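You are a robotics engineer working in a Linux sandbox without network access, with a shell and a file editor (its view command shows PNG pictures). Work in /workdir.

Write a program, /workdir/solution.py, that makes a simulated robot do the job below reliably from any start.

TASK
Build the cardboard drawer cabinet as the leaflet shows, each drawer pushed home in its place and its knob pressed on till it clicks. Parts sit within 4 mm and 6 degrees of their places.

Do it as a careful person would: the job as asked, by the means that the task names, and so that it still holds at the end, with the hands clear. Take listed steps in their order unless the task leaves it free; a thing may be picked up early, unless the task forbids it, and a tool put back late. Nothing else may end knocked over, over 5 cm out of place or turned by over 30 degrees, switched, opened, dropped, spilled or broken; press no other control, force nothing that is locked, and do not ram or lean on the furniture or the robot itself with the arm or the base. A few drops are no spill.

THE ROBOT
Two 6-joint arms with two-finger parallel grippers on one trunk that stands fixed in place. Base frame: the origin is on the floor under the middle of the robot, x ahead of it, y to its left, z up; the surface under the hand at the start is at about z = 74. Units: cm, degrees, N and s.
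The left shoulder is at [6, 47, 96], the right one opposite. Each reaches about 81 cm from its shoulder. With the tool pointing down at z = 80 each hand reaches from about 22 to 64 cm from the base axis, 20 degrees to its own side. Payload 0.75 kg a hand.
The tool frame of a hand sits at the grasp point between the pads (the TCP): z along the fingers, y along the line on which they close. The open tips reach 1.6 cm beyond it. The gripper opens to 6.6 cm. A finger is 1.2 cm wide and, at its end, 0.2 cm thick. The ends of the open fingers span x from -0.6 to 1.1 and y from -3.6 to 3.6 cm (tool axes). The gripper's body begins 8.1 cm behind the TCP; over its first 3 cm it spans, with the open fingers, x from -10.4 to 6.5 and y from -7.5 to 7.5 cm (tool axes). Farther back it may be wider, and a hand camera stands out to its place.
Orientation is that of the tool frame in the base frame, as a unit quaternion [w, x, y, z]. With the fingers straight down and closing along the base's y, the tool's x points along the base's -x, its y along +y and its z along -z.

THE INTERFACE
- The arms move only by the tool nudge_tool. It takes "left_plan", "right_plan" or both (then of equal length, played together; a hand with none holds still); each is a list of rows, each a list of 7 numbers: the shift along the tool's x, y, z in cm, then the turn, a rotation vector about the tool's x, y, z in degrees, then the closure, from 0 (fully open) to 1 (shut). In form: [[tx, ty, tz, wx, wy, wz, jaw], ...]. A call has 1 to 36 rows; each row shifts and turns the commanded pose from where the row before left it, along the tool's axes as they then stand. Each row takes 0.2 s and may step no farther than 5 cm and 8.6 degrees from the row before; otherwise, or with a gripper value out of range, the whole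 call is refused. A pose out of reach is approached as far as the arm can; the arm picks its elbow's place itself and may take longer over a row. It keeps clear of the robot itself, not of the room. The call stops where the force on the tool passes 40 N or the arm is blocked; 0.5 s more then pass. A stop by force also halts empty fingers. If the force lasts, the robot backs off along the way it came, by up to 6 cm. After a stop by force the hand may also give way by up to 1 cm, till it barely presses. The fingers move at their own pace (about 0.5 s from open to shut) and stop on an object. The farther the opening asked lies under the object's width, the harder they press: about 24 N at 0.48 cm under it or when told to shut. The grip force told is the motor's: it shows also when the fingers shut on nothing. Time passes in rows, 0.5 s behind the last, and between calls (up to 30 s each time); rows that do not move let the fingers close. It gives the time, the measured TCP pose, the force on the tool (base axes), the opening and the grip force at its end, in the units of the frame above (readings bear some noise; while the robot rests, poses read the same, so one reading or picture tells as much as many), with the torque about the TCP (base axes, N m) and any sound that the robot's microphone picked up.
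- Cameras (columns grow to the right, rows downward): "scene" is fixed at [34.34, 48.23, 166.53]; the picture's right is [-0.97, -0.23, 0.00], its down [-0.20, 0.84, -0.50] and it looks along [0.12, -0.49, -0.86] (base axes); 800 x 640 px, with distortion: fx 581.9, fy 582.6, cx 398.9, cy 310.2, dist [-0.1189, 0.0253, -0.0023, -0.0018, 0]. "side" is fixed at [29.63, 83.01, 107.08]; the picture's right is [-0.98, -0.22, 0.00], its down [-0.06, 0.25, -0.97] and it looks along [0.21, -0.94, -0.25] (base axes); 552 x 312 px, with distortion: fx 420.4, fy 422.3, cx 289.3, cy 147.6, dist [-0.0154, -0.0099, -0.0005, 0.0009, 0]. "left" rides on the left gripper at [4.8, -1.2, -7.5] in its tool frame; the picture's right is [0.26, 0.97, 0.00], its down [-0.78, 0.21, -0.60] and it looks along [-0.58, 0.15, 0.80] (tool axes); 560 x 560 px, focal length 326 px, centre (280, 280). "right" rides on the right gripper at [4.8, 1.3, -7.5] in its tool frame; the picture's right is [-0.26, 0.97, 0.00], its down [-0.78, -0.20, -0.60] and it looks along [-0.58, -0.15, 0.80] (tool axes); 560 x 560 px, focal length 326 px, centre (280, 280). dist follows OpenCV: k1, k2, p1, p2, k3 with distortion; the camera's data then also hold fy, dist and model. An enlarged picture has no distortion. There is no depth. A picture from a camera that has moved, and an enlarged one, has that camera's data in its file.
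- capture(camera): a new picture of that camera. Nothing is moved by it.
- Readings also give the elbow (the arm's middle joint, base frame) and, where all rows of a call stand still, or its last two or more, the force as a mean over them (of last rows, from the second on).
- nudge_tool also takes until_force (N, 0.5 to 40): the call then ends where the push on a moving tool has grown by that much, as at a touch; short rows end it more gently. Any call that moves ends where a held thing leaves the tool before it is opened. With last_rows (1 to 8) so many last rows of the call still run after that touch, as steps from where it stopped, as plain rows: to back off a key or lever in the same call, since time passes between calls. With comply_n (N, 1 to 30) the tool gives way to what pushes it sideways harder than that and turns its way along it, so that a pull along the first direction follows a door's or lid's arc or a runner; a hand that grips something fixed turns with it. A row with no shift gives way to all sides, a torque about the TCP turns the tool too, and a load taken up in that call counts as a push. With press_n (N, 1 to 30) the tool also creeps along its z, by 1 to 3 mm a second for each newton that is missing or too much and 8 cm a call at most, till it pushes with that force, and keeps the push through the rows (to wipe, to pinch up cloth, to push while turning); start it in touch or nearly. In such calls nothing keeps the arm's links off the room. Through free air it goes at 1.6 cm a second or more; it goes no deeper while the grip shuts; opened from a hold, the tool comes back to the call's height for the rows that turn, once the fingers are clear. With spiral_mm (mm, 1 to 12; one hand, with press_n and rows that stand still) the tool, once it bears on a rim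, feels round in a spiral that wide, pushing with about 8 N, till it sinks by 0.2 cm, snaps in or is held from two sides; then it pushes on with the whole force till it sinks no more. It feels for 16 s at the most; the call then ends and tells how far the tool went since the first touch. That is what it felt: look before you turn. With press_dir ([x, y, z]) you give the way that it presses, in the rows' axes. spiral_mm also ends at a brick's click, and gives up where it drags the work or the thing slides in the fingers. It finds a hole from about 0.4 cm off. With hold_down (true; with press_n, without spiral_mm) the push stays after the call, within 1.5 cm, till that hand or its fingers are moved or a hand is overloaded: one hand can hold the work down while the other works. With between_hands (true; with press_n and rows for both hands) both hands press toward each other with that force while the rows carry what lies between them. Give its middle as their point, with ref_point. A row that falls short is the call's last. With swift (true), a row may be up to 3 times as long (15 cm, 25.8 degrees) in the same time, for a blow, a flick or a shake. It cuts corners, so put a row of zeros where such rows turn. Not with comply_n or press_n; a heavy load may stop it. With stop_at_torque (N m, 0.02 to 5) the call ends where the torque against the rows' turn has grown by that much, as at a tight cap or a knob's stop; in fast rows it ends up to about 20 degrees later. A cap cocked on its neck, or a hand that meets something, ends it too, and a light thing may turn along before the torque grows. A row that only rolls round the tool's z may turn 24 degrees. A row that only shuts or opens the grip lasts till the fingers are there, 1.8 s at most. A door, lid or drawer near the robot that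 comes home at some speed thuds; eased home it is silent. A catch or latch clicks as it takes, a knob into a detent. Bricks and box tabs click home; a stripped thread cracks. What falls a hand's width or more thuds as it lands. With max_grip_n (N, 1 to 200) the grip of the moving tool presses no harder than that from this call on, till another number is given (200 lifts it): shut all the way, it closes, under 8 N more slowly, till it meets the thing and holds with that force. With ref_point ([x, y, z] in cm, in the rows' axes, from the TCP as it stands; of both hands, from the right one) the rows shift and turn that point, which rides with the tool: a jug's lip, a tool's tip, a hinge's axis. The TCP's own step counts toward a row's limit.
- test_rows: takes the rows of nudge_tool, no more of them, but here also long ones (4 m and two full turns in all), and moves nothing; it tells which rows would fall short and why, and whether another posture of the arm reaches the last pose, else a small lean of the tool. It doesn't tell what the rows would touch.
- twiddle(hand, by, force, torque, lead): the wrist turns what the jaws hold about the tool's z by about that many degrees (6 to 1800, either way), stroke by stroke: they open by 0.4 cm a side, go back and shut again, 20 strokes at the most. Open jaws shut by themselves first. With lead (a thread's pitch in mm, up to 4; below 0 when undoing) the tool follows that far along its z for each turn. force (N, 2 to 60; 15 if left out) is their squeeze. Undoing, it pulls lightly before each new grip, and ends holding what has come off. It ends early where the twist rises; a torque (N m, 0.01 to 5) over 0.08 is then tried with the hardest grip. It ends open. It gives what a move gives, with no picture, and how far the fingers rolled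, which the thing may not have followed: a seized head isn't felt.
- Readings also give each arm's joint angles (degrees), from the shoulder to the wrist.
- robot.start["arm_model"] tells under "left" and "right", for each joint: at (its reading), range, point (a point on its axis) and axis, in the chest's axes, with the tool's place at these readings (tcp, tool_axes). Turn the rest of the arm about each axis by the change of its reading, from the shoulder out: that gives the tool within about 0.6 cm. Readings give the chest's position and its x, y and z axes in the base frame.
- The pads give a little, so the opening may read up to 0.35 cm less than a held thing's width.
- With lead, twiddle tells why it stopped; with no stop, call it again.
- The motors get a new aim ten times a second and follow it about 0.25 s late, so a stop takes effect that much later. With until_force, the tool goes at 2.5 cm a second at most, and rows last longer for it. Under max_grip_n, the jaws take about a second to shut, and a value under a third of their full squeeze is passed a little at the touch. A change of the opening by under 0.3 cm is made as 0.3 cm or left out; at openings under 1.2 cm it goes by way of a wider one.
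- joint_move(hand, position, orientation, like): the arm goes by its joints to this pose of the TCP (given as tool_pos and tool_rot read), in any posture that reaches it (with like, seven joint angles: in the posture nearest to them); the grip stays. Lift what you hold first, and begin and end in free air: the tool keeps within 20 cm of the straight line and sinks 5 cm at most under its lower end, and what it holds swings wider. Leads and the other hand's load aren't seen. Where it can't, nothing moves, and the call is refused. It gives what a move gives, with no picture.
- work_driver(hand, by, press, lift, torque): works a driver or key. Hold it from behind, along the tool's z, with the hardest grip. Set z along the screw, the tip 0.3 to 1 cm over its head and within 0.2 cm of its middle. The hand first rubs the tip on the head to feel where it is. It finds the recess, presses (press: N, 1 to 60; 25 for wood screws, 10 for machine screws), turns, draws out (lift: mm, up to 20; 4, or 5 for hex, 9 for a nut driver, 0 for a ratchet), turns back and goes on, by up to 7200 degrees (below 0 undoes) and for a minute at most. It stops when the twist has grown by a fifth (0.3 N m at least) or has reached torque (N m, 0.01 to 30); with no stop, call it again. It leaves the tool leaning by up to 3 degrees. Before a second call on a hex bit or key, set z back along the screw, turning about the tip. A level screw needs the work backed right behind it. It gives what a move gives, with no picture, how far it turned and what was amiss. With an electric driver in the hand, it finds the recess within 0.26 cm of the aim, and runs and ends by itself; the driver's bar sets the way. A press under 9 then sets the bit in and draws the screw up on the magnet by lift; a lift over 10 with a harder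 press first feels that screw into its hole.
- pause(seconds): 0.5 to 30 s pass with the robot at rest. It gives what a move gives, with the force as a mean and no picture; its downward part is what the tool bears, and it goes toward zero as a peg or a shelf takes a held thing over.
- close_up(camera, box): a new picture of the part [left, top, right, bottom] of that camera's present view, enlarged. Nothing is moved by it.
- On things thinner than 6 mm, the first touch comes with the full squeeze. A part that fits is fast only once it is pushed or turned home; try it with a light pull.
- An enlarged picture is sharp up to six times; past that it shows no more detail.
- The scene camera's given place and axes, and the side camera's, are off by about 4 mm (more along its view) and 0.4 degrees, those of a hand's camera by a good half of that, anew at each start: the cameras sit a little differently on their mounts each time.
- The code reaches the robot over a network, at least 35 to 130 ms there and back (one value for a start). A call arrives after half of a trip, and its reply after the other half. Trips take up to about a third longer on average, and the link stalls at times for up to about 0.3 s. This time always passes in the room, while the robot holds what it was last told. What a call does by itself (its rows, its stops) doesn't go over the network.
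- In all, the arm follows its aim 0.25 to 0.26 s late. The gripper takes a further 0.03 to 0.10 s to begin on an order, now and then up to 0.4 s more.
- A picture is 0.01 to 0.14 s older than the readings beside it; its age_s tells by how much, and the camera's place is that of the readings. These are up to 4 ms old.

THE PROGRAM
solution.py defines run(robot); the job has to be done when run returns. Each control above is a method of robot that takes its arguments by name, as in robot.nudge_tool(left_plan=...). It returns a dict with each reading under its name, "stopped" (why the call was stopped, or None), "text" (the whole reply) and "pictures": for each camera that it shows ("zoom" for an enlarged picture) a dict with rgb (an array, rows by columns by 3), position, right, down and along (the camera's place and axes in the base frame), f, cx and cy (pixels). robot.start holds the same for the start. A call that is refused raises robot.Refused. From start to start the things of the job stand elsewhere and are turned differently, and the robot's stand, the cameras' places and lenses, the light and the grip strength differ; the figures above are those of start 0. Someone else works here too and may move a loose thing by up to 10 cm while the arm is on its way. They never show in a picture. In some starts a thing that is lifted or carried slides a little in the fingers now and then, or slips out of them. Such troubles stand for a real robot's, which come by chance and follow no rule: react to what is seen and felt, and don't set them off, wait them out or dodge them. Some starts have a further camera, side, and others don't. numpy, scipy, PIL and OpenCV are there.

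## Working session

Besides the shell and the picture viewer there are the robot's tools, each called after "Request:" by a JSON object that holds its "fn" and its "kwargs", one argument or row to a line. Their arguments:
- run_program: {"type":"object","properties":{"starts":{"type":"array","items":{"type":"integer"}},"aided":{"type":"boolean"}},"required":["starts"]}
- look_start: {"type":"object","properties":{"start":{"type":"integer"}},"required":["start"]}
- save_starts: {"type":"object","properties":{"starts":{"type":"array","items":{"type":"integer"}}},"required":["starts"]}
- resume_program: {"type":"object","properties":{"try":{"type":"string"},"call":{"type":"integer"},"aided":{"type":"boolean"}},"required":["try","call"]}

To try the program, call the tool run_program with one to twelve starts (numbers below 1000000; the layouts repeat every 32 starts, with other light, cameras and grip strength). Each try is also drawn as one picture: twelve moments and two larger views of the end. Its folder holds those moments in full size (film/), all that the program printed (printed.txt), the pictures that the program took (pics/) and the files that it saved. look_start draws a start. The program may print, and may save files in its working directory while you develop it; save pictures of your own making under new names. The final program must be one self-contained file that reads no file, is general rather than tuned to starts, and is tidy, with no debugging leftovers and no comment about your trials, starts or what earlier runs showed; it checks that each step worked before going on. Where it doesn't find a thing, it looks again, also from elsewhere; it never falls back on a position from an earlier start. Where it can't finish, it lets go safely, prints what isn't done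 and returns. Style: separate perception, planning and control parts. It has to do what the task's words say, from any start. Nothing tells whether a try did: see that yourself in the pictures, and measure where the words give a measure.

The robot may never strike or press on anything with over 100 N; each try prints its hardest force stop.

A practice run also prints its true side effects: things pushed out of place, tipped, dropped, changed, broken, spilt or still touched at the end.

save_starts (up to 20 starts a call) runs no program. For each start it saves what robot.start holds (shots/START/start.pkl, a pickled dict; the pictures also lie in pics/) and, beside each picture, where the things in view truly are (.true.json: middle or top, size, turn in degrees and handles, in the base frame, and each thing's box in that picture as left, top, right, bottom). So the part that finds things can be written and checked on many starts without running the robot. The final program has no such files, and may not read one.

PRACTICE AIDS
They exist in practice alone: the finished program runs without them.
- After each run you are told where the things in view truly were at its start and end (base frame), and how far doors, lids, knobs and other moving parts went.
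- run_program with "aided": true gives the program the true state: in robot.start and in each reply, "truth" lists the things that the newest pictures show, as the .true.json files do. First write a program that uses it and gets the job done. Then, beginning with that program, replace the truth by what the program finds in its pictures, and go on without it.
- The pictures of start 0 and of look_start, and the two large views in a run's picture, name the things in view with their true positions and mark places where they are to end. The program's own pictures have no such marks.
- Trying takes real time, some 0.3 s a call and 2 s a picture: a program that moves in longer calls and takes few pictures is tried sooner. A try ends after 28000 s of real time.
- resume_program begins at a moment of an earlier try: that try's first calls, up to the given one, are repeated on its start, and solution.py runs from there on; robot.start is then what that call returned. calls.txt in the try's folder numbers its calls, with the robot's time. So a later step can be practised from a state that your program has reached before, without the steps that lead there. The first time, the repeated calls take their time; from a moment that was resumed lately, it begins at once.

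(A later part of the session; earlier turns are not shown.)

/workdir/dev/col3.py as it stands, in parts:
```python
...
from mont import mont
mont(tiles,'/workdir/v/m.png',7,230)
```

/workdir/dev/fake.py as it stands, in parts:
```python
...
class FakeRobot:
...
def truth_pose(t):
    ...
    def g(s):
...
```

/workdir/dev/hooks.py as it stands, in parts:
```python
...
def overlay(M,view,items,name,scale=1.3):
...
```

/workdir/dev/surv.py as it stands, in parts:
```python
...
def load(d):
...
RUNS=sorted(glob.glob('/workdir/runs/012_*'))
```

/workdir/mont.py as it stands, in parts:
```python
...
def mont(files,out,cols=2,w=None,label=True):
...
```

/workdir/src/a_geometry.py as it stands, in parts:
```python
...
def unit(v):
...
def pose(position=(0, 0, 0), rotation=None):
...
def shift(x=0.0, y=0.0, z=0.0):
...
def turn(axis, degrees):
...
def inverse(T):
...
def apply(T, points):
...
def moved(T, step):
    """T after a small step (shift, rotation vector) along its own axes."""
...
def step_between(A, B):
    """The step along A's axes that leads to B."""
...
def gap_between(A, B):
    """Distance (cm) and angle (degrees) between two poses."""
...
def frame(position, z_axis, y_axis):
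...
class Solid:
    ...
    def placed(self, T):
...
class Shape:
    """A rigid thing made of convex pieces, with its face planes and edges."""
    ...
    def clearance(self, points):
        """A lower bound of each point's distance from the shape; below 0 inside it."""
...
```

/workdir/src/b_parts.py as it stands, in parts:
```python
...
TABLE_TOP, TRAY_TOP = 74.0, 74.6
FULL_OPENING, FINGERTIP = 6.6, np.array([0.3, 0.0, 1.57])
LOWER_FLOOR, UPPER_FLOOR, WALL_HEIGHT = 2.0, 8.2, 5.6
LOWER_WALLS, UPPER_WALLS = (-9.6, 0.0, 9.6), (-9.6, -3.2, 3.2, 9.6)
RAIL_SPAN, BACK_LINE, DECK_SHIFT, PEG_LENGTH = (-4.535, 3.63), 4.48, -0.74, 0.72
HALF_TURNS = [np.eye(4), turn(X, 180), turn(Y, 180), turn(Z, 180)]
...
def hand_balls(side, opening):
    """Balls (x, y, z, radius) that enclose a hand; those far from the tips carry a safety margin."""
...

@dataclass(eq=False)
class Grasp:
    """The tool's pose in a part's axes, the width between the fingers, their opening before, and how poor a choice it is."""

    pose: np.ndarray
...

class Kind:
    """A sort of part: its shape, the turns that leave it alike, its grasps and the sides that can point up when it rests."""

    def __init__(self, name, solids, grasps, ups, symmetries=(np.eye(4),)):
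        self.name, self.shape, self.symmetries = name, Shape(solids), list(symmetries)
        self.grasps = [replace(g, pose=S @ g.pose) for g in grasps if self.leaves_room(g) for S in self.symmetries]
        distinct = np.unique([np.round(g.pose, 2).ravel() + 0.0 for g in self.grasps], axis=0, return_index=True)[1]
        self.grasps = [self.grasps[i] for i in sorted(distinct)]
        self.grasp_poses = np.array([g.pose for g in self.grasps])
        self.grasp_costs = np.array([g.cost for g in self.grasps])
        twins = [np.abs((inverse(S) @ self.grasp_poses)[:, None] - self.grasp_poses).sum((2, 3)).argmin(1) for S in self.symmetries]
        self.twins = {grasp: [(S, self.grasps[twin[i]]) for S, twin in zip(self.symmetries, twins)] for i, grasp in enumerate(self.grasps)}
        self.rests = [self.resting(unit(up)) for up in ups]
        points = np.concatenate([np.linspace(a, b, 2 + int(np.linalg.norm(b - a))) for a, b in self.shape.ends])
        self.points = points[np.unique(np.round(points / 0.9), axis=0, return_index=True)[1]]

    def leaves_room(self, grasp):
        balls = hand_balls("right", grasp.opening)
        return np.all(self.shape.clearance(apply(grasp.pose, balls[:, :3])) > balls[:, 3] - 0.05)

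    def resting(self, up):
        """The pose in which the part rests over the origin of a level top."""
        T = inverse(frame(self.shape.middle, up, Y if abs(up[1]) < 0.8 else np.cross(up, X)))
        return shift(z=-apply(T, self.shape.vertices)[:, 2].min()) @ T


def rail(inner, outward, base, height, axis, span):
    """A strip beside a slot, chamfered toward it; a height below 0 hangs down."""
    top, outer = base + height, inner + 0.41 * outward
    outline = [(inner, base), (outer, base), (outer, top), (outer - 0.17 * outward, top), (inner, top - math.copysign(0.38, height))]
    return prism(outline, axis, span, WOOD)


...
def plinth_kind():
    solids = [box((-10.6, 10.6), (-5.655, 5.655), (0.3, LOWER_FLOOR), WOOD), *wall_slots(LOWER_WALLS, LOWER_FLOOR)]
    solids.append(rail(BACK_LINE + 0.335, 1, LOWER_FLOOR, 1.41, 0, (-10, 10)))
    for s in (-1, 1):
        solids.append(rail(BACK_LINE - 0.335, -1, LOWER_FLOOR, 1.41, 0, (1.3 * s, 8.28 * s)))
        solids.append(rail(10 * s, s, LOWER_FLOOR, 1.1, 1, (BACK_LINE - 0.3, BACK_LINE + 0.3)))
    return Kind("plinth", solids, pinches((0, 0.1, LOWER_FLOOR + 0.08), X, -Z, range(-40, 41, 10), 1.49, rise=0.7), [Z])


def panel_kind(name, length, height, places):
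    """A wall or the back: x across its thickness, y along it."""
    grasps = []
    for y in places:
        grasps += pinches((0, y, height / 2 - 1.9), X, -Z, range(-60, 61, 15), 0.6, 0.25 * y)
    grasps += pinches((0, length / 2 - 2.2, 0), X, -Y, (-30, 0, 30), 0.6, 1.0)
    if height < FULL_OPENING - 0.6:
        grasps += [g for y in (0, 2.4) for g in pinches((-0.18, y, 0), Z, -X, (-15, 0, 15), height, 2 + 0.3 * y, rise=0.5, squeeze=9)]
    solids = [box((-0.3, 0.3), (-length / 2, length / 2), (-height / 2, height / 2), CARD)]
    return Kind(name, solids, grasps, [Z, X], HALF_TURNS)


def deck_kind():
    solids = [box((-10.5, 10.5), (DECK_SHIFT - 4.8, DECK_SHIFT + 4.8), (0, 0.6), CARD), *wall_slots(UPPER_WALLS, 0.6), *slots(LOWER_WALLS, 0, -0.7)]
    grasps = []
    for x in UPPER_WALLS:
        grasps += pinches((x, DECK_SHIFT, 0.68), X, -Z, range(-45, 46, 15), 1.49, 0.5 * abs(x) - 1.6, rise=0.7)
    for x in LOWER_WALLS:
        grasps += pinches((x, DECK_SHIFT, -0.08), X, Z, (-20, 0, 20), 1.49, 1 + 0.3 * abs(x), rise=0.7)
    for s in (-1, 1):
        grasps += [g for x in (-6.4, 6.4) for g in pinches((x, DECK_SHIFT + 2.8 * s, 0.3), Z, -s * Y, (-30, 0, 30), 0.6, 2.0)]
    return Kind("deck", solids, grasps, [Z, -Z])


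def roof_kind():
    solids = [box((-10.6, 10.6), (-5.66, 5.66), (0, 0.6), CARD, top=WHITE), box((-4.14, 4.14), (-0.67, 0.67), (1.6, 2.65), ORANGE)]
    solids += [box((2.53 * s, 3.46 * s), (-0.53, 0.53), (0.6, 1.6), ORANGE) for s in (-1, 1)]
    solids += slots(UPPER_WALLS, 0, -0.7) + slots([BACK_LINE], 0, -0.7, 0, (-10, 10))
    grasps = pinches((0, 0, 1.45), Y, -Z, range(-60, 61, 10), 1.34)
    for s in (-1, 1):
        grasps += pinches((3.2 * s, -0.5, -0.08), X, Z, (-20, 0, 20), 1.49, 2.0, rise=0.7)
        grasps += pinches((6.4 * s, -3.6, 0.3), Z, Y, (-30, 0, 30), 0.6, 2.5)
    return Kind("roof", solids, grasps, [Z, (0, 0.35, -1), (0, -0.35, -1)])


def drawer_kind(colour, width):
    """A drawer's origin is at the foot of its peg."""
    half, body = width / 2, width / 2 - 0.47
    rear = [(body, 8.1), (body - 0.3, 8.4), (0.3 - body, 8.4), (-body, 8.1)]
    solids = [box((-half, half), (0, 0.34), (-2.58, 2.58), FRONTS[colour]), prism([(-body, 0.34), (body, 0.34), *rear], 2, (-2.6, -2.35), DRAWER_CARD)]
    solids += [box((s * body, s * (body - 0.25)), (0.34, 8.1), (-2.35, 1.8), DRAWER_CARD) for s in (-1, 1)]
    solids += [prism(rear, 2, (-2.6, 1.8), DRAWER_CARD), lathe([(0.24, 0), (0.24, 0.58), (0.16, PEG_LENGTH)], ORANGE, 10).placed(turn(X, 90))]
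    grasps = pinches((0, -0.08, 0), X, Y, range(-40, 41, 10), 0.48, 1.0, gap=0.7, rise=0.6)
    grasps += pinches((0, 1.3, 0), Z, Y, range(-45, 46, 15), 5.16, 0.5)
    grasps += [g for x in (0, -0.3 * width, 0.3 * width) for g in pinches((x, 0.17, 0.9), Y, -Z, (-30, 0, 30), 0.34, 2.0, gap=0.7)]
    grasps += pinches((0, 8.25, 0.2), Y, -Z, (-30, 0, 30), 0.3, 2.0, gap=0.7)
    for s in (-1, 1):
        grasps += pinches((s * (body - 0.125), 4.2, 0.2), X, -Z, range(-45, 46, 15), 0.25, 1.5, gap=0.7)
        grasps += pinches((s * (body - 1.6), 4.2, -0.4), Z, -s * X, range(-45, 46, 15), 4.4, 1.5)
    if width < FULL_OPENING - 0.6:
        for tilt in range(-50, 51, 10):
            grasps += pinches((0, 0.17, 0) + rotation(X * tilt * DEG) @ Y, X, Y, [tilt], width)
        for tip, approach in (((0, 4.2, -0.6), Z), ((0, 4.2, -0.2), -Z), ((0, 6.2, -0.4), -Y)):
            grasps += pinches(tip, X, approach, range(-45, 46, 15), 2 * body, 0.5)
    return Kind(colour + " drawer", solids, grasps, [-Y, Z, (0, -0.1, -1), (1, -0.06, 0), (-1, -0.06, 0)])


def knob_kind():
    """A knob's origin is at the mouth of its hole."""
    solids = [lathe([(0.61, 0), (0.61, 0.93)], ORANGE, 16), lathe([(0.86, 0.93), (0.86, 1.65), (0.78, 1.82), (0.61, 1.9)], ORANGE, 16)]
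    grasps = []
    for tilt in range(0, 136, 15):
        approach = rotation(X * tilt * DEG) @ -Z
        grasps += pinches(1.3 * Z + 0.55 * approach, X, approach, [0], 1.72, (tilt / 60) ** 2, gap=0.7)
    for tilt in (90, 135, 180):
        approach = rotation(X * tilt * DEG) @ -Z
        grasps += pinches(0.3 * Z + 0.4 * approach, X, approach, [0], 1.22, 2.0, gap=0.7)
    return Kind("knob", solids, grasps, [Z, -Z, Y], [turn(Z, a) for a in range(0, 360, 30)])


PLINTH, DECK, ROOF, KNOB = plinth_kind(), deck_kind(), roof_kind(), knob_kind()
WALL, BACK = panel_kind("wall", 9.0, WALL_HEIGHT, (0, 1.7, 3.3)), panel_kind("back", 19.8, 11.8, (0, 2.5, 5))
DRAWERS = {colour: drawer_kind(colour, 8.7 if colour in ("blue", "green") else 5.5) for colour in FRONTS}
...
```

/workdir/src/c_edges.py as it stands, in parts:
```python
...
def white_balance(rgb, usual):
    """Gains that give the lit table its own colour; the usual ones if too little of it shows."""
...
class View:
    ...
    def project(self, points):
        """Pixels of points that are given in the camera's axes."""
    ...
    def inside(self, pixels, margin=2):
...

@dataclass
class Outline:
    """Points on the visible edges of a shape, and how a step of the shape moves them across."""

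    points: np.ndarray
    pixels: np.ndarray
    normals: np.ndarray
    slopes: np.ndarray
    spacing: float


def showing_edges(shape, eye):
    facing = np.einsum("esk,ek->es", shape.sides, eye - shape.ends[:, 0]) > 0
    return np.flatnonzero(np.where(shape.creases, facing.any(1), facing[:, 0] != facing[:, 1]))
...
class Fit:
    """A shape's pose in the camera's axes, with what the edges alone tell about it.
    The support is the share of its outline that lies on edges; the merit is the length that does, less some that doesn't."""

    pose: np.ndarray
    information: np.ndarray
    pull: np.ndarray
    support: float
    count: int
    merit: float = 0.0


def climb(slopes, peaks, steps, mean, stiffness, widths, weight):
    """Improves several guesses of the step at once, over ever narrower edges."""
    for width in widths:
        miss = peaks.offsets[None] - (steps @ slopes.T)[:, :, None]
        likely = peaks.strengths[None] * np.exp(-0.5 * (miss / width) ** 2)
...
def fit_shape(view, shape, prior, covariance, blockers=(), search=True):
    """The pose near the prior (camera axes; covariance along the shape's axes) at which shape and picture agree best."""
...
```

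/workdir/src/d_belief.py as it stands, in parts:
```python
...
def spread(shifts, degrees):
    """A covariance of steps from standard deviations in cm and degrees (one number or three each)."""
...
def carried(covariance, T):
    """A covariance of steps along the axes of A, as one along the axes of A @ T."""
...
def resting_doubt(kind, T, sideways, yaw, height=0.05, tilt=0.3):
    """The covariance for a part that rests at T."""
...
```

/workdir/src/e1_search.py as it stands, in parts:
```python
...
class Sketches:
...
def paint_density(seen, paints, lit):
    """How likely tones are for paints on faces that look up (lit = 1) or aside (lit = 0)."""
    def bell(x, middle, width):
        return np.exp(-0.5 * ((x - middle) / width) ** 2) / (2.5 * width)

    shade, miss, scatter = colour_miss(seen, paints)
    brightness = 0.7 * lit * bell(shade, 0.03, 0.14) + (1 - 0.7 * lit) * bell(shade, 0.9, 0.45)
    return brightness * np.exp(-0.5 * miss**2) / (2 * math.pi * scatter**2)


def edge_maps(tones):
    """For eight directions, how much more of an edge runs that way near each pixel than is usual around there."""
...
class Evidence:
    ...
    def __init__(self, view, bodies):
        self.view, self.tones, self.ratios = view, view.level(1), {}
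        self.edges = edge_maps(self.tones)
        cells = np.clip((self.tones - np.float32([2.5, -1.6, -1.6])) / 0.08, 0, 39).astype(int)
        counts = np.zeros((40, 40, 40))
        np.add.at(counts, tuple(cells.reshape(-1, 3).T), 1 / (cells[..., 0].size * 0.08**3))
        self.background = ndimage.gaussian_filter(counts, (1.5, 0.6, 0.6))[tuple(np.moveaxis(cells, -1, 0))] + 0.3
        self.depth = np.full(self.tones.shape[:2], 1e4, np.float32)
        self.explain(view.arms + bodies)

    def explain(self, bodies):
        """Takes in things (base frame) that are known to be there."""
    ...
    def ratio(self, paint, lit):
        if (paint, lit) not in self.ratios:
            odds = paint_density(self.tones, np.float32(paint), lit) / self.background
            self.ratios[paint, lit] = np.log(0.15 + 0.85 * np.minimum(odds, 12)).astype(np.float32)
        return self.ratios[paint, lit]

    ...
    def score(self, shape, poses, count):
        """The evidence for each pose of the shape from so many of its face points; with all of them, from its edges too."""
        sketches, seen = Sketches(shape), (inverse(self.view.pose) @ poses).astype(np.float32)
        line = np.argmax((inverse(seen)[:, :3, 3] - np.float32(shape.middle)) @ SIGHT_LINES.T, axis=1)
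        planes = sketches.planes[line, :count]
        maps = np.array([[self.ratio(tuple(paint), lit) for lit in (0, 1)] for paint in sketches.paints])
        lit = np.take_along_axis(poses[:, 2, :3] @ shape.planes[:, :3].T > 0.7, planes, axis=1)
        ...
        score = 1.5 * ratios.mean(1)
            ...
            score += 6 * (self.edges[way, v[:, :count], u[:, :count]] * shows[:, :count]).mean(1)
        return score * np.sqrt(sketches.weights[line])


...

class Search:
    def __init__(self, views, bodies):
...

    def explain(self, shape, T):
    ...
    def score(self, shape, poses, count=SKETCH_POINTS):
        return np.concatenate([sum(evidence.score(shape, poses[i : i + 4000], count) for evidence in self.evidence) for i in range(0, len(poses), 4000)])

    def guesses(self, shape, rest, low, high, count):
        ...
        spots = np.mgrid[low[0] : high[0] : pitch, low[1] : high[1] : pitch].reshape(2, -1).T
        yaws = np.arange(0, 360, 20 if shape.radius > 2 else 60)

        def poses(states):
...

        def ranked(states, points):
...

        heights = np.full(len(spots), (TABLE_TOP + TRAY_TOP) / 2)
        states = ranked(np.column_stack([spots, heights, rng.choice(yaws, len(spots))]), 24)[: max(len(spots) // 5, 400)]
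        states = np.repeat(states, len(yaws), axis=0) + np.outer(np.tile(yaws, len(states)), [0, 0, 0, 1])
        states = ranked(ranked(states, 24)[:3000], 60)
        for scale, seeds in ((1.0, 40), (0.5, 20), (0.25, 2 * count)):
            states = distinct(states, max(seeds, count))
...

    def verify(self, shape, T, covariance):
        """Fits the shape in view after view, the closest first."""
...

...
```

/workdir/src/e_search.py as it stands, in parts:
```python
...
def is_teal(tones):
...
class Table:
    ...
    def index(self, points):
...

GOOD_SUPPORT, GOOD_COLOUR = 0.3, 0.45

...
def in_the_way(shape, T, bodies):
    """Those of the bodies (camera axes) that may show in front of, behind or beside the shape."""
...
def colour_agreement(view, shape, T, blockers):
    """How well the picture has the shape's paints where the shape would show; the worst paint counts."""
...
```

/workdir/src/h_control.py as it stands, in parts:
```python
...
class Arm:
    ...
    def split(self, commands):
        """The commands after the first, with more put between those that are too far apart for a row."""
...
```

```bash
cd /workdir; python - <<'E'
s=open('src/b_parts.py').read()
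a=s.index('class Kind:'); b=s.index('def rail(')
s=s[:a]+'''class Model:
    """A thing to look for: its shape, the sides that can point up when it rests, and the moves after which it looks much the same."""

    def __init__(self, name, solids, ups, lookalikes=()):
        self.name, self.shape = name, Shape(solids)
        self.rests = [self.resting(unit(up)) for up in ups]
        self.lookalikes = [pose(self.shape.middle) @ move @ pose(-self.shape.middle) for move in lookalikes]
        points = np.concatenate([np.linspace(a, b, 2 + int(np.linalg.norm(b - a))) for a, b in self.shape.ends])
        self.points = points[np.unique(np.round(points / 0.9), axis=0, return_index=True)[1]]

    def resting(self, up):
        """The pose in which it rests over the origin of a level top."""
        T = inverse(frame(self.shape.middle, up, Y if abs(up[1]) < 0.8 else np.cross(up, X)))
        return shift(z=-apply(T, self.shape.vertices)[:, 2].min()) @ T


class Kind(Model):
    """A sort of part, with its grasps, the turns that leave it the same, and the side that tells it from its look-alikes."""

    def __init__(self, name, solids, grasps, ups, lookalikes=(), telling=Z, symmetries=(np.eye(4),)):
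        super().__init__(name, solids, ups, lookalikes)
        self.telling, self.symmetries = telling, list(symmetries)
        self.grasps = [replace(g, pose=S @ g.pose) for g in grasps if self.leaves_room(g) for S in self.symmetries]
        distinct = np.unique([np.round(g.pose, 2).ravel() + 0.0 for g in self.grasps], axis=0, return_index=True)[1]
        self.grasps = [self.grasps[i] for i in sorted(distinct)]
        self.grasp_poses = np.array([g.pose for g in self.grasps])
        self.grasp_costs = np.array([g.cost for g in self.grasps])
        twins = [np.abs((inverse(S) @ self.grasp_poses)[:, None] - self.grasp_poses).sum((2, 3)).argmin(1) for S in self.symmetries]
        self.twins = {grasp: [(S, self.grasps[twin[i]]) for S, twin in zip(self.symmetries, twins)] for i, grasp in enumerate(self.grasps)}

    def leaves_room(self, grasp):
        balls = hand_balls("right", grasp.opening)
        return np.all(self.shape.clearance(apply(grasp.pose, balls[:, :3])) > balls[:, 3] - 0.05)


'''+s[b:]
s=s.replace("1.49, rise=0.7), [Z])","1.49, rise=0.7), [Z], [turn(Z, 180)])")
s=s.replace("return Kind(name, solids, grasps, [Z, X], HALF_TURNS)","return Kind(name, solids, grasps, [Z, X], symmetries=HALF_TURNS)")
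s=s.replace('Kind("deck", solids, grasps, [Z, -Z])','Kind("deck", solids, grasps, [Z, -Z], [turn(Z, 180)])')
s=s.replace("[Z, (0, 0.35, -1), (0, -0.35, -1)])","[Z, (0, 0.35, -1), (0, -0.35, -1)], [turn(Z, 180)], -Z)")
s=s.replace('''    return Kind(colour + " drawer", solids, grasps, [-Y, Z, (0, -0.1, -1), (1, -0.06, 0), (-1, -0.06, 0)])''','''    lookalikes = [turn(Y, angle) for angle in ((90, 180, 270) if width < FULL_OPENING else (180,))]
    return Kind(colour + " drawer", solids, grasps, [-Y, Z, (0, -0.1, -1), (1, -0.06, 0), (-1, -0.06, 0)], lookalikes)''')
s=s.replace("[Z, -Z, Y], [turn(Z, a) for a in range(0, 360, 30)])","[Z, -Z, Y], [turn(X, 180)], X, [turn(Z, a) for a in range(0, 360, 30)])")
s=s.replace('''

@dataclass(eq=False)
class Place:''','''RACKED = [(WALL, shift(RACK_PITCH * n, 0, WALL_HEIGHT / 2)) for n in range(-3, 4)] + [(BACK, shift(0, 10, 5.9) @ turn(Z, 90))]
RACK = Model("rack", [solid.placed(T) for kind, T in RACKED for solid in kind.shape.solids], [Z], [shift(RACK_PITCH), shift(-RACK_PITCH)])


@dataclass(eq=False)
class Place:''')
s=s.replace("RAIL_SPAN, BACK_LINE, DECK_SHIFT, PEG_LENGTH = (-4.535, 3.63), 4.48, -0.74, 0.72","RAIL_SPAN, BACK_LINE, DECK_SHIFT, PEG_LENGTH, RACK_PITCH = (-4.535, 3.63), 4.48, -0.74, 0.72, 3.9")
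open('src/b_parts.py','w').write(s)

s=open('src/e1_search.py').read()
a=s.index('@dataclass\nclass Find'); b=s.index('class Search:')
s=s[:a]+'''@dataclass
class Find:
    """A thing as several views agree on it; margin is by how much it beats its look-alikes."""

    model: Model
    pose: np.ndarray
    covariance: np.ndarray
    merit: float = -math.inf
    good: bool = False
    margin: float = math.inf


'''+s[b:]
a=s.index('    def verify(')
s=s[:a]+'''    def verify(self, model, T):
        """Fits the model in view after view, the closest first."""
        def closeness(view):
            seen = apply(inverse(view.pose) @ T, shape.vertices)
            return np.mean(view.inside(view.project(seen)) & (seen[:, 2] > 2)) * view.f / max(seen[:, 2].mean(), 1)

        shape, fits, colours = model.shape, [], []
        covariance = resting_doubt(model, T, 0.6, 6, 0.25, min(40 / shape.radius, 6))
        for view in sorted((view for view in self.views if closeness(view) > 1), key=closeness, reverse=True)[:4]:
            back = inverse(view.pose)
            blockers = in_the_way(shape, back @ T, [(other, back @ at) for other, at in self.bodies + view.arms])
            noise = carried(spread(0.3, 0.7), pose(-shape.middle))
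            fit = fit_shape(view, shape, back @ T, covariance + noise, blockers)
            if fit.count >= FEWEST_POINTS:
                fits.append(fit)
                colours.append(colour_agreement(view, shape, fit.pose, blockers))
                if fit.support > GOOD_SUPPORT:
                    information, pull = fit.evidence(back @ T, noise)
                    covariance = np.linalg.inv(np.linalg.inv(covariance) + information)
                    T = moved(T, covariance @ pull)
                elif len(fits) == 1 and fit.support < GOOD_SUPPORT - 0.08:
                    break
        if not fits:
            return Find(model, T, covariance)
        support, colour = np.average([[fit.support for fit in fits], colours], axis=1, weights=[fit.count for fit in fits])
        merit = sum(fit.merit for fit in fits) + 0.5 * shape.radius * self.score(shape, T[None])[0]
        return Find(model, T, covariance, merit, support > 0.45 and colour > GOOD_COLOUR and merit > 0 and self.has_room(model, T))

    def has_room(self, model, T):
        """Whether the model lies above the table and clear of all that is known."""
        points, middle = apply(T, model.points), apply(T, model.shape.middle)
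        if points[:, 2].min() < TABLE_TOP - 1.5:
            return False
        for shape, other in self.bodies:
            if np.linalg.norm(apply(other, shape.middle) - middle) < shape.radius + model.shape.radius:
                low, high = shape.low + 0.2, shape.high - 0.2
                local = apply(inverse(other), (points + middle) / 2)
                if np.mean(np.all((local > low - 0.5) & (local < high + 0.5), axis=1)) > 0.35:
                    return False
        return True

    def find(self, model, low, high, count=1):
        """The best finds between the corners, far enough apart to be different things."""
        shape = model.shape
        guesses = np.concatenate([self.guesses(shape, rest, low, high, 3 + count) for rest in model.rests])
        finds = [self.verify(model, T) for T in guesses[np.argsort(-self.score(shape, guesses))[: 4 + 3 * count]]]
        chosen = []
        for find in sorted((find for find in finds if find.good), key=lambda find: -find.merit):
            apart = [np.linalg.norm(apply(find.pose, shape.middle) - apply(other.pose, shape.middle)) for other in chosen]
            if len(chosen) < count and min(apart, default=math.inf) > 0.8 * (shape.high - shape.low).min():
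                rivals = sorted([find, *(self.verify(model, find.pose @ move) for move in model.lookalikes)], key=lambda find: -find.merit)
                chosen.append(replace(rivals[0], margin=rivals[0].merit - rivals[1].merit) if model.lookalikes else find)
        return chosen
'''
open('src/e1_search.py','w').write(s)
s=open('src/c_edges.py').read()
s=s.replace('''    merit: float = 0.0
''','''    merit: float = 0.0

    def evidence(self, T, noise):
        """Information and pull on a step from T, allowing for so much further noise."""
        soften = np.linalg.inv(np.eye(6) + self.information @ noise)
        return soften @ self.information, soften @ (self.pull + self.information @ step_between(T, self.pose))
''')
open('src/c_edges.py','w').write(s)
s=open('src/e_search.py').read()
s=s.replace("GOOD_SUPPORT, GOOD_COLOUR = 0.3, 0.45","GOOD_SUPPORT, GOOD_COLOUR, FEWEST_POINTS = 0.3, 0.3, 20")
open('src/e_search.py','w').write(s)
E
cd dev; cat > s3.py <<'E'
from surv import *
mode=sys.argv[1]
for d in RUNS[int(sys.argv[2]):int(sys.argv[3])]:
    views,truth,st=load(d); print(d)
    for v in views: v.gains=white_balance(v.rgb,np.float32([1,1,1]))
    if mode=='scene':
        V=[v for v in views if v.camera=='scene' and v.tag=='tile']
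        for v in V: v.pose=v.early
    else: V=[v for v in views if v.tag=='survey']
    t=time.time(); S=Search(V,[]); tr=[truth_pose(t)+(t,) for t in truth]; out=[]
    for m in [PLINTH,RACK,ROOF,DECK,*DRAWERS.values(),KNOB]:
        Ts=[[T for k,T,_ in tr if k is WALL][3]@shift(z=-2.8)] if m is RACK else [T for k,T,_ in tr if k is m]
        F=S.find(m,(20,-66),(72,60),7 if m is KNOB else 1); M=pose(m.shape.middle)
        for f in F:
            out.append('%s %s m%.0f/%.0f'%(m.name.split()[0],'%.1f/%d'%gap_between(f.pose@M,Ts[0]@M) if Ts else apply(f.pose,m.shape.middle).round().astype(int).tolist()+[int(round(f.pose[2,2]))],f.merit,f.margin)); S.explain(m.shape,f.pose)
        if not F: out.append(m.name+' NONE')
    print('  ',' | '.join(out),'%.0fs'%(time.time()-t))
E
export OMP_NUM_THREADS=1 OPENBLAS_NUM_THREADS=1; (python s3.py scene 0 4 > /tmp/a.txt & python s3.py scene 4 8 > /tmp/b.txt; wait); cat /tmp/a.txt /tmp/b.txt
```

```text
/workdir/runs/012_start0
   plinth 1.0/0 m290/257 | rack 0.6/1 m131/66 | roof 1.0/1 m126/0 | deck 0.7/0 m121/17 | blue 1.8/0 m32/23 | green 1.5/0 m74/38 | red 1.2/0 m34/13 | yellow 1.8/8 m43/24 | white 1.2/1 m74/30 | knob [35, -34, 75, 1] m13/8 | knob [35, -22, 75, 1] m10/4 | knob [31, -41, 75, -1] m8/2 | knob [36, -49, 75, 1] m6/3 | knob [40, -43, 75, 1] m4/2 26s
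/workdir/runs/012_start12
   plinth 1.2/0 m307/282 | rack 10.3/178 m57/22 | roof 1.1/1 m84/4 | deck 1.4/1 m128/24 | blue drawer NONE | green 1.4/0 m49/29 | red 1.2/0 m37/18 | yellow 1.7/118 m36/9 | white 1.2/1 m77/16 | knob [37, -17, 75, 1] m19/11 | knob [37, -20, 75, 1] m19/5 | knob [37, -30, 75, 1] m13/5 | knob [36, -38, 76, 1] m13/4 | knob [36, -43, 76, 1] m12/4 22s
/workdir/runs/012_start14
   plinth 0.3/0 m276/255 | rack NONE | roof 0.7/179 m102/1 | deck 0.4/3 m213/32 | blue drawer NONE | green 0.5/0 m88/42 | red drawer NONE | yellow drawer NONE | white 0.8/1 m38/3 | knob [38, -27, 75, 1] m18/7 | knob [52, -48, 75, 1] m13/8 | knob [52, -47, 75, 1] m12/5 | knob [30, -36, 75, 1] m11/7 | knob [29, -41, 75, 1] m11/7 22s
/workdir/runs/012_start24
   plinth 0.7/0 m264/226 | rack 39.4/11 m6/1 | roof 0.6/179 m97/6 | deck 0.5/0 m139/33 | blue drawer NONE | green 0.5/0 m76/53 | red 1.2/0 m35/24 | yellow 1.4/1 m51/9 | white 1.0/7 m44/8 | knob [49, -27, 75, 1] m13/10 | knob [34, -19, 75, 1] m12/9 | knob [49, -26, 76, 1] m13/6 | knob [29, -28, 75, -1] m3/inf 25s
/workdir/runs/012_start3
   plinth 1.4/0 m356/272 | rack 1.8/1 m125/39 | roof 1.6/1 m82/10 | deck NONE | blue 1.9/0 m49/38 | green 2.0/0 m85/63 | red 1.7/178 m48/2 | yellow 1.6/0 m65/22 | white 1.6/118 m98/36 | knob [32, -22, 75, 1] m18/8 | knob [34, -36, 75, 1] m13/6 | knob [32, -40, 75, 1] m13/6 | knob [33, -30, 75, 1] m13/6 27s
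/workdir/runs/012_start31
   plinth 1.1/1 m308/264 | rack NONE | roof 0.8/0 m158/7 | deck 0.8/0 m119/24 | blue 1.2/1 m30/6 | green 1.4/1 m119/72 | red 1.1/1 m70/29 | yellow 0.8/118 m44/2 | white 0.8/9 m106/21 | knob [52, -21, 75, 1] m19/11 | knob [30, -36, 75, 1] m13/8 | knob [37, -28, 75, 1] m13/6 | knob [32, -40, 76, 1] m13/6 | knob [31, -52, 75, -1] m8/3 22s
/workdir/runs/012_start5
   plinth 1.5/0 m290/220 | rack 1.6/1 m163/56 | roof 1.5/1 m129/0 | deck 1.6/0 m85/23 | blue 2.3/0 m35/28 | green 1.9/0 m68/38 | red 2.4/0 m54/20 | yellow 2.0/8 m32/20 | white 1.6/8 m71/27 | knob [33, -35, 75, 1] m12/5 | knob [43, -28, 75, 1] m11/6 | knob [25, -49, 75, -1] m8/3 | knob [31, -54, 75, 1] m6/3 21s
/workdir/runs/012_start7
   plinth 0.4/0 m267/147 | rack NONE | roof 0.6/0 m125/6 | deck 0.7/0 m182/36 | blue drawer NONE | green 0.5/0 m66/29 | red drawer NONE | yellow 0.6/0 m20/11 | white 0.6/1 m63/20 | knob [34, -24, 75, 1] m13/8 | knob [30, -31, 75, 1] m11/6 | knob [31, -54, 76, -1] m6/3 | knob [30, -56, 75, 0] m4/3 | knob [44, 4, 75, 0] m3/6 23s
```

```bash
cd /workdir/dev; cat > s4.py <<'E'
from surv import *
import e1_search as E1, hooks
from mont import mont
d=[r for r in RUNS if r.endswith('start'+sys.argv[1])][0]
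views,truth,st=load(d)
for v in views: v.gains=white_balance(v.rgb,np.float32([1,1,1]))
V=[v for v in views if v.camera=='scene' and v.tag=='tile']
for v in V: v.pose=v.early
S=Search(V,[]); tr=[truth_pose(t)+(t,) for t in truth]
fs,ca=E1.fit_shape,E1.colour_agreement; L=[]
def ca2(v,sh,T,bl): c=ca(v,sh,T,bl); L[-1]+=' c%.2f'%c; return c
def fs2(v,*a): f=fs(v,*a); L.append('s%.2f n%d m%.0f'%(f.support,f.count,f.merit)); return f
E1.fit_shape,E1.colour_agreement=fs2,ca2
ver=S.verify
for m in [PLINTH,RACK,ROOF,DECK,*DRAWERS.values(),KNOB]:
    Ts=[[T for k,T,_ in tr if k is WALL][3]@shift(z=-2.8)] if m is RACK else [T for k,T,_ in tr if k is m]; M=pose(m.shape.middle)
    def ver2(mm,T):
        L.clear(); f=ver(mm,T); g=lambda T:'%.1f/%d'%gap_between(T@M,Ts[0]@M) if Ts else apply(T,m.shape.middle).round(1)
        if m.name.split()[0] in sys.argv[2:]: print('   ',g(T),'->',g(f.pose),L,'m%.0f'%f.merit,f.good,S.has_room(mm,f.pose))
        return f
    S.verify=ver2
    if m.name.split()[0] in sys.argv[2:]: print(m.name, S.score(m.shape,np.array(Ts)) if Ts else '')
    for f in S.find(m,(20,-66),(72,60),7 if m is KNOB else 1): S.explain(m.shape,f.pose)
for i,v in enumerate(V): hooks.overlay(E1,v,[(s,inverse(v.pose)@T,[],(255,0,255)) for s,T in S.bodies]+[(s,inverse(v.pose)@T,[],(0,255,255)) for s,T in v.arms],'/tmp/t%d.jpg'%i)
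mont(['/tmp/t0.jpg','/tmp/t2.jpg'],'/workdir/v/m.png',2,800)
E
export OMP_NUM_THREADS=1 OPENBLAS_NUM_THREADS=1; python s4.py 3 deck > /tmp/a.txt & sleep 3;  python s4.py 14 rack blue red yellow; wait; cat /tmp/a.txt
```

```text
rack [3.99]
    46.2/65 -> 46.2/65 [] m-inf False True
    46.6/148 -> 46.6/148 ['s0.06 n103 m-7 c0.79'] m-6 False True
    33.9/73 -> 33.9/73 ['s0.00 n0 m0'] m-inf False True
    34.3/96 -> 34.3/96 [] m-inf False True
blue drawer [1.21]
    11.8/87 -> 10.7/78 ['s0.29 n367 m-9 c0.00', 's0.36 n272 m-3 c0.00', 's0.57 n141 m9 c0.60'] m12 False True
    15.8/118 -> 15.8/118 ['s0.19 n408 m-20 c0.00'] m-2 False True
    13.0/115 -> 13.0/115 ['s0.17 n339 m-18 c0.00'] m-4 False True
    14.1/105 -> 14.1/105 ['s0.10 n350 m-24 c0.00'] m-10 False True
    13.4/114 -> 13.0/118 ['s0.25 n370 m-12 c0.00', 's0.22 n339 m-17 c0.00', 's0.34 n122 m-3 c0.00'] m-21 False True
    17.4/120 -> 17.4/120 ['s0.19 n385 m-21 c0.00'] m-8 False True
    17.7/114 -> 17.7/114 ['s0.20 n389 m-22 c0.00'] m-9 False True
red drawer [8.07]
    8.4/123 -> 8.4/123 ['s0.20 n306 m-13 c0.40'] m-1 False True
    10.8/89 -> 10.8/89 ['s0.13 n282 m-16 c0.72'] m-8 False True
    8.8/86 -> 8.8/86 ['s0.15 n383 m-21 c0.00'] m-13 False True
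    30.8/154 -> 30.5/155 ['s0.23 n244 m-9 c0.00', 's0.30 n194 m-5 c0.00', 's0.19 n27 m-2 c0.16'] m-9 False True
    30.2/142 -> 30.2/144 ['s0.25 n223 m-7 c0.00', 's0.33 n204 m-4 c0.00', 's0.51 n24 m1 c0.88'] m-3 False True
    7.1/87 -> 7.1/87 ['s0.14 n382 m-22 c0.37'] m-15 False True
    24.3/128 -> 24.4/131 ['s0.37 n169 m-1 c0.76', 's0.46 n78 m2 c0.78'] m7 False True
yellow drawer [1.18]
    22.4/139 -> 22.4/139 ['s0.20 n273 m-12 c0.07'] m-0 False True
    21.4/128 -> 21.4/128 ['s0.13 n287 m-17 c0.81'] m-8 False True
    22.2/150 -> 22.2/150 ['s0.15 n378 m-20 c0.02'] m-12 False True
    22.0/84 -> 22.0/90 ['s0.24 n245 m-9 c0.00', 's0.32 n195 m-4 c0.00', 's0.21 n22 m-2 c0.24'] m-7 False True
    22.1/124 -> 22.0/124 ['s0.26 n224 m-7 c0.00', 's0.34 n190 m-3 c0.00', 's0.61 n23 m2 c0.88'] m1 False True
    24.0/154 -> 24.0/154 ['s0.14 n377 m-23 c0.06'] m-16 False True
    11.2/135 -> 11.1/132 ['s0.36 n168 m-1 c0.76', 's0.47 n77 m2 c0.78'] m7 False True
deck [2.54]
    2.0/178 -> 1.8/179 ['s0.44 n487 m13 c0.83', 's0.39 n491 m-2 c0.82'] m48 False True
    1.7/2 -> 1.7/0 ['s0.49 n494 m29 c0.85', 's0.40 n491 m1 c0.80'] m63 False True
    2.2/179 -> 2.6/179 ['s0.33 n495 m-19 c0.75', 's0.33 n494 m-10 c0.78'] m-5 False True
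    2.7/180 -> 2.6/178 ['s0.37 n496 m-7 c0.69', 's0.34 n481 m-9 c0.78'] m10 False True
    4.8/177 -> 4.7/178 ['s0.31 n490 m-32 c0.73', 's0.27 n492 m-37 c0.71'] m-46 False True
    4.9/2 -> 4.8/1 ['s0.35 n490 m-18 c0.73', 's0.29 n493 m-30 c0.70'] m-31 False True
    4.8/180 -> 4.8/180 ['s0.18 n493 m-58 c0.65'] m-41 False True
```

View /workdir/v/m.png

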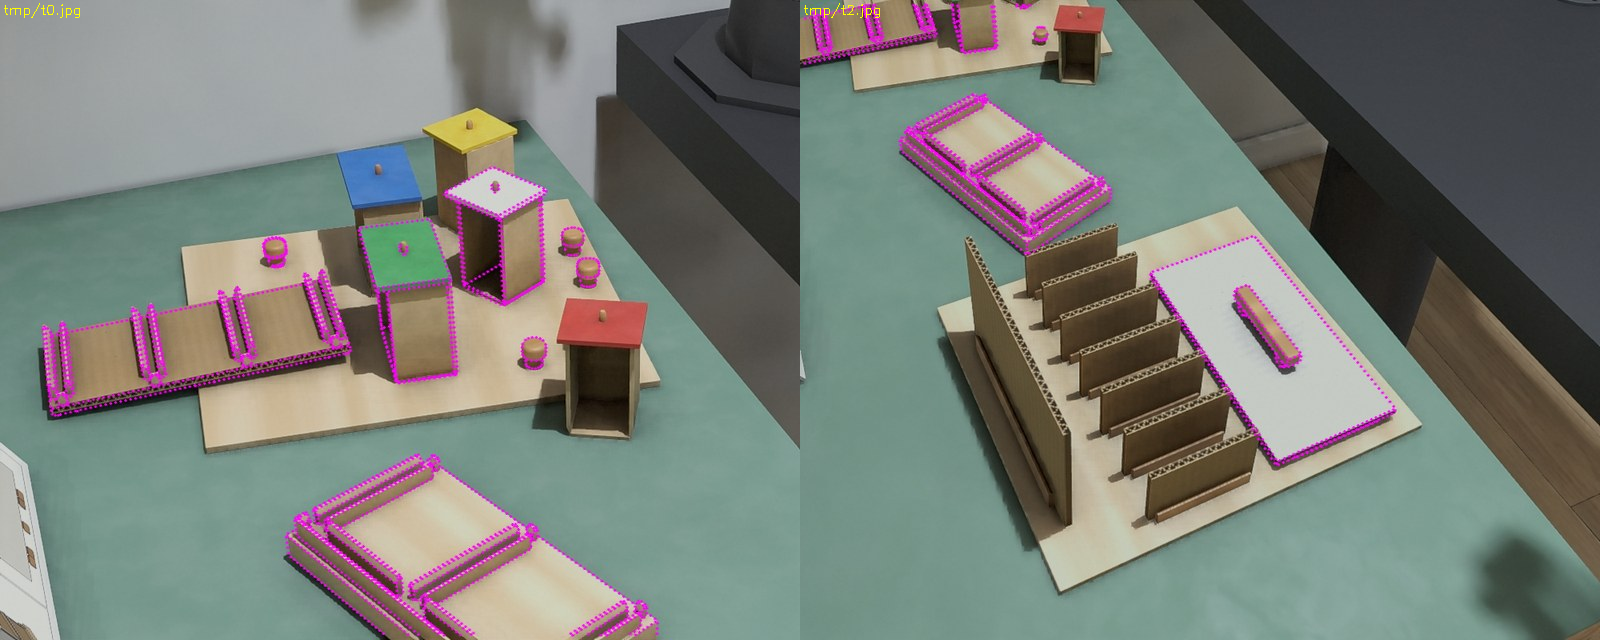

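```bash
cd /workdir; python - <<'E'
s=open('src/e1_search.py').read()
s=s.replace("(1 - 0.7 * lit) * bell(shade, 0.9, 0.45)","(1 - 0.7 * lit) * bell(shade, 1.0, 0.55)")
s=s.replace('''            self.ratios[paint, lit] = np.log(0.15 + 0.85 * np.minimum(odds, 12)).astype(np.float32)''','''            self.ratios[paint, lit] = np.log(np.where(self.bare, 0.1, 0.6) + 0.8 * np.minimum(odds, 50)).astype(np.float32)''')
s=s.replace("self.edges = edge_maps(self.tones)","self.edges, self.bare = edge_maps(self.tones), is_teal(self.tones)")
s=s.replace('''        """The evidence for each pose of the shape from so many of its face points; with all of them, from its edges too."""''','''        """The evidence for each pose of the shape from so many of its face points (with all of them, from its edges too), and the share that shows."""''')
s=s.replace("        return score * np.sqrt(sketches.weights[line])","        return score * np.sqrt(sketches.weights[line]), shows.mean(1)")
s=s.replace('''        return np.concatenate([sum(evidence.score(shape, poses[i : i + 4000], count) for evidence in self.evidence) for i in range(0, len(poses), 4000)])''','''        batches = [np.sum([evidence.score(shape, poses[i : i + 4000], count) for evidence in self.evidence], axis=0) for i in range(0, len(poses), 4000)]
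        score, shown = np.concatenate(batches, axis=1)
        return score / np.maximum(shown, 1) ** 0.7 - 3 * np.maximum(0.4 - shown, 0)

    def may_hold(self, points):
        """Which points show in some view, and in none with the bare table behind them."""
        cells = [(evidence, *evidence.cells(points, inverse(evidence.view.pose)[None])[:3]) for evidence in self.evidence]
        return np.any([shows for *_, shows in cells], axis=0)[0] & ~np.any([shows & evidence.bare[v, u] for evidence, v, u, shows in cells], axis=0)[0]''')
s=s.replace('''        heights = np.full(len(spots), (TABLE_TOP + TRAY_TOP) / 2)
        states = ranked(np.column_stack([spots, heights, rng.choice(yaws, len(spots))]), 24)[: max(len(spots) // 5, 400)]
        states = np.repeat(states, len(yaws), axis=0) + np.outer(np.tile(yaws, len(states)), [0, 0, 0, 1])
        states = ranked(ranked(states, 24)[:3000], 60)
''','''        spots = np.pad(spots, ((0, 0), (0, 1)), constant_values=(TABLE_TOP + TRAY_TOP) / 2)
        spots = spots[self.may_hold(spots + apply(rest, shape.middle))]
        if len(spots) == 0:
            return np.zeros((0, 4, 4))
        states = np.column_stack([np.repeat(spots, len(yaws), axis=0), np.tile(yaws, len(spots))])
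        states = ranked(ranked(states, 24)[:3000], 75)
''')
s=s.replace("support > 0.45 and","support > 0.4 and")
s=s.replace("> 0.8 * (shape.high - shape.low).min():","> (shape.high - shape.low).min():")
s=s.replace('''        finds = [self.verify(model, T) for T in guesses[np.argsort(-self.score(shape, guesses))[: 4 + 3 * count]]]''','''        if len(guesses) == 0:
            return []
        finds = [self.verify(model, T) for T in guesses[np.argsort(-self.score(shape, guesses))[: 6 + 3 * count]]]''')
s=s.replace("yaws = np.arange(0, 360, 20 if shape.radius > 2 else 60)","yaws = np.arange(0, 360, 90 if shape.radius < 2 else 20 if shape.radius < 8 else 10)")
open('src/e1_search.py','w').write(s)
E
cd dev; export OMP_NUM_THREADS=1 OPENBLAS_NUM_THREADS=1; (python s3.py scene 0 4 > /tmp/a.txt & python s3.py scene 4 8 > /tmp/b.txt; wait); cat /tmp/a.txt /tmp/b.txt
```

```text
/workdir/runs/012_start0
   plinth 0.9/0 m253/235 | rack 0.6/1 m124/66 | roof 1.0/1 m116/2 | deck 0.8/0 m107/20 | blue 1.6/0 m32/21 | green 1.7/0 m69/38 | red 1.3/0 m32/15 | yellow 0.9/10 m44/22 | white 1.1/1 m63/28 | knob [35, -34, 75, 1] m10/7 | knob [35, -22, 75, 1] m8/5 | knob [31, -41, 75, -1] m7/2 | knob [36, -49, 75, 1] m7/3 | knob [40, -43, 75, 1] m4/2 29s
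/workdir/runs/012_start12
   plinth 1.1/0 m255/253 | rack 1.4/1 m142/25 | roof 1.0/179 m92/0 | deck 1.4/1 m123/23 | blue 101.3/117 m23/9 | green 1.3/0 m41/27 | red 1.4/0 m38/24 | yellow 2.0/118 m33/9 | white 1.2/1 m65/14 | knob [37, -17, 75, 1] m15/10 | knob [37, -21, 75, 1] m14/5 | knob [38, -30, 75, 1] m10/4 | knob [36, -38, 75, 1] m10/4 | knob [36, -43, 75, 1] m10/3 26s
/workdir/runs/012_start14
   plinth 0.3/0 m249/243 | rack 0.6/0 m120/50 | roof 0.6/179 m87/3 | deck 0.4/3 m187/27 | blue drawer NONE | green 0.6/0 m73/41 | red 1.0/0 m72/15 | yellow 1.8/0 m11/9 | white 1.2/1 m34/3 | knob [37, -27, 75, 1] m13/7 | knob [52, -48, 75, 1] m11/5 | knob [29, -41, 75, 1] m9/6 | knob [30, -35, 75, 1] m9/5 | knob [52, -47, 75, 1] m10/5 27s
/workdir/runs/012_start24
   plinth 0.7/0 m247/222 | rack 0.6/0 m97/23 | roof 0.6/179 m94/2 | deck 0.6/0 m131/41 | blue drawer NONE | green 1.2/0 m71/50 | red 1.3/0 m30/23 | yellow 1.2/1 m50/14 | white 1.0/7 m47/18 | knob [49, -27, 75, 1] m11/7 | knob [34, -19, 75, 1] m10/8 | knob [49, -26, 76, 1] m10/7 | knob [71, -2, 75, 1] m3/6 | knob [29, -28, 75, 1] m3/0 27s
/workdir/runs/012_start3
   plinth 1.4/0 m319/253 | rack 1.7/1 m116/35 | roof 1.9/1 m82/5 | deck 1.6/0 m57/17 | blue 1.8/0 m44/36 | green 1.9/0 m73/56 | red 1.7/1 m41/0 | yellow 1.6/0 m58/21 | white 1.6/118 m82/37 | knob [32, -22, 75, 1] m14/9 | knob [33, -30, 75, 1] m11/7 | knob [34, -36, 75, 1] m11/6 | knob [33, -40, 75, 1] m10/5 29s
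/workdir/runs/012_start31
   plinth 1.0/1 m267/248 | rack 1.1/1 m138/62 | roof 1.0/0 m130/2 | deck 0.7/0 m108/39 | blue 0.9/1 m23/5 | green 1.2/1 m99/66 | red 0.8/1 m60/24 | yellow 0.4/121 m38/0 | white 0.9/9 m87/20 | knob [52, -21, 75, 1] m15/11 | knob [30, -36, 75, 1] m11/8 | knob [37, -28, 75, 1] m10/5 | knob [32, -40, 75, 1] m10/5 | knob [31, -52, 75, -1] m8/3 26s
/workdir/runs/012_start5
   plinth 1.6/0 m265/231 | rack 1.4/1 m144/48 | roof 1.4/0 m119/3 | deck 1.8/0 m83/19 | blue 2.4/0 m36/28 | green 2.3/0 m64/39 | red 2.0/0 m49/18 | yellow 1.9/9 m33/21 | white 1.8/8 m62/25 | knob [33, -35, 75, 1] m10/5 | knob [43, -29, 75, 1] m9/5 | knob [25, -48, 76, -1] m7/3 | knob [31, -54, 75, 1] m6/3 24s
/workdir/runs/012_start7
   plinth 0.5/0 m246/147 | rack 1.1/0 m87/52 | roof 0.6/0 m103/6 | deck 0.8/0 m160/38 | blue drawer NONE | green 0.6/0 m57/29 | red 0.9/1 m17/4 | yellow 0.6/0 m22/9 | white 0.6/0 m57/22 | knob [30, -30, 75, 1] m8/5 | knob [34, -25, 75, 1] m8/6 | knob [30, -55, 75, -1] m7/3 | knob [31, -54, 76, -1] m6/2 | knob [30, -39, 75, -1] m2/inf 29s
```

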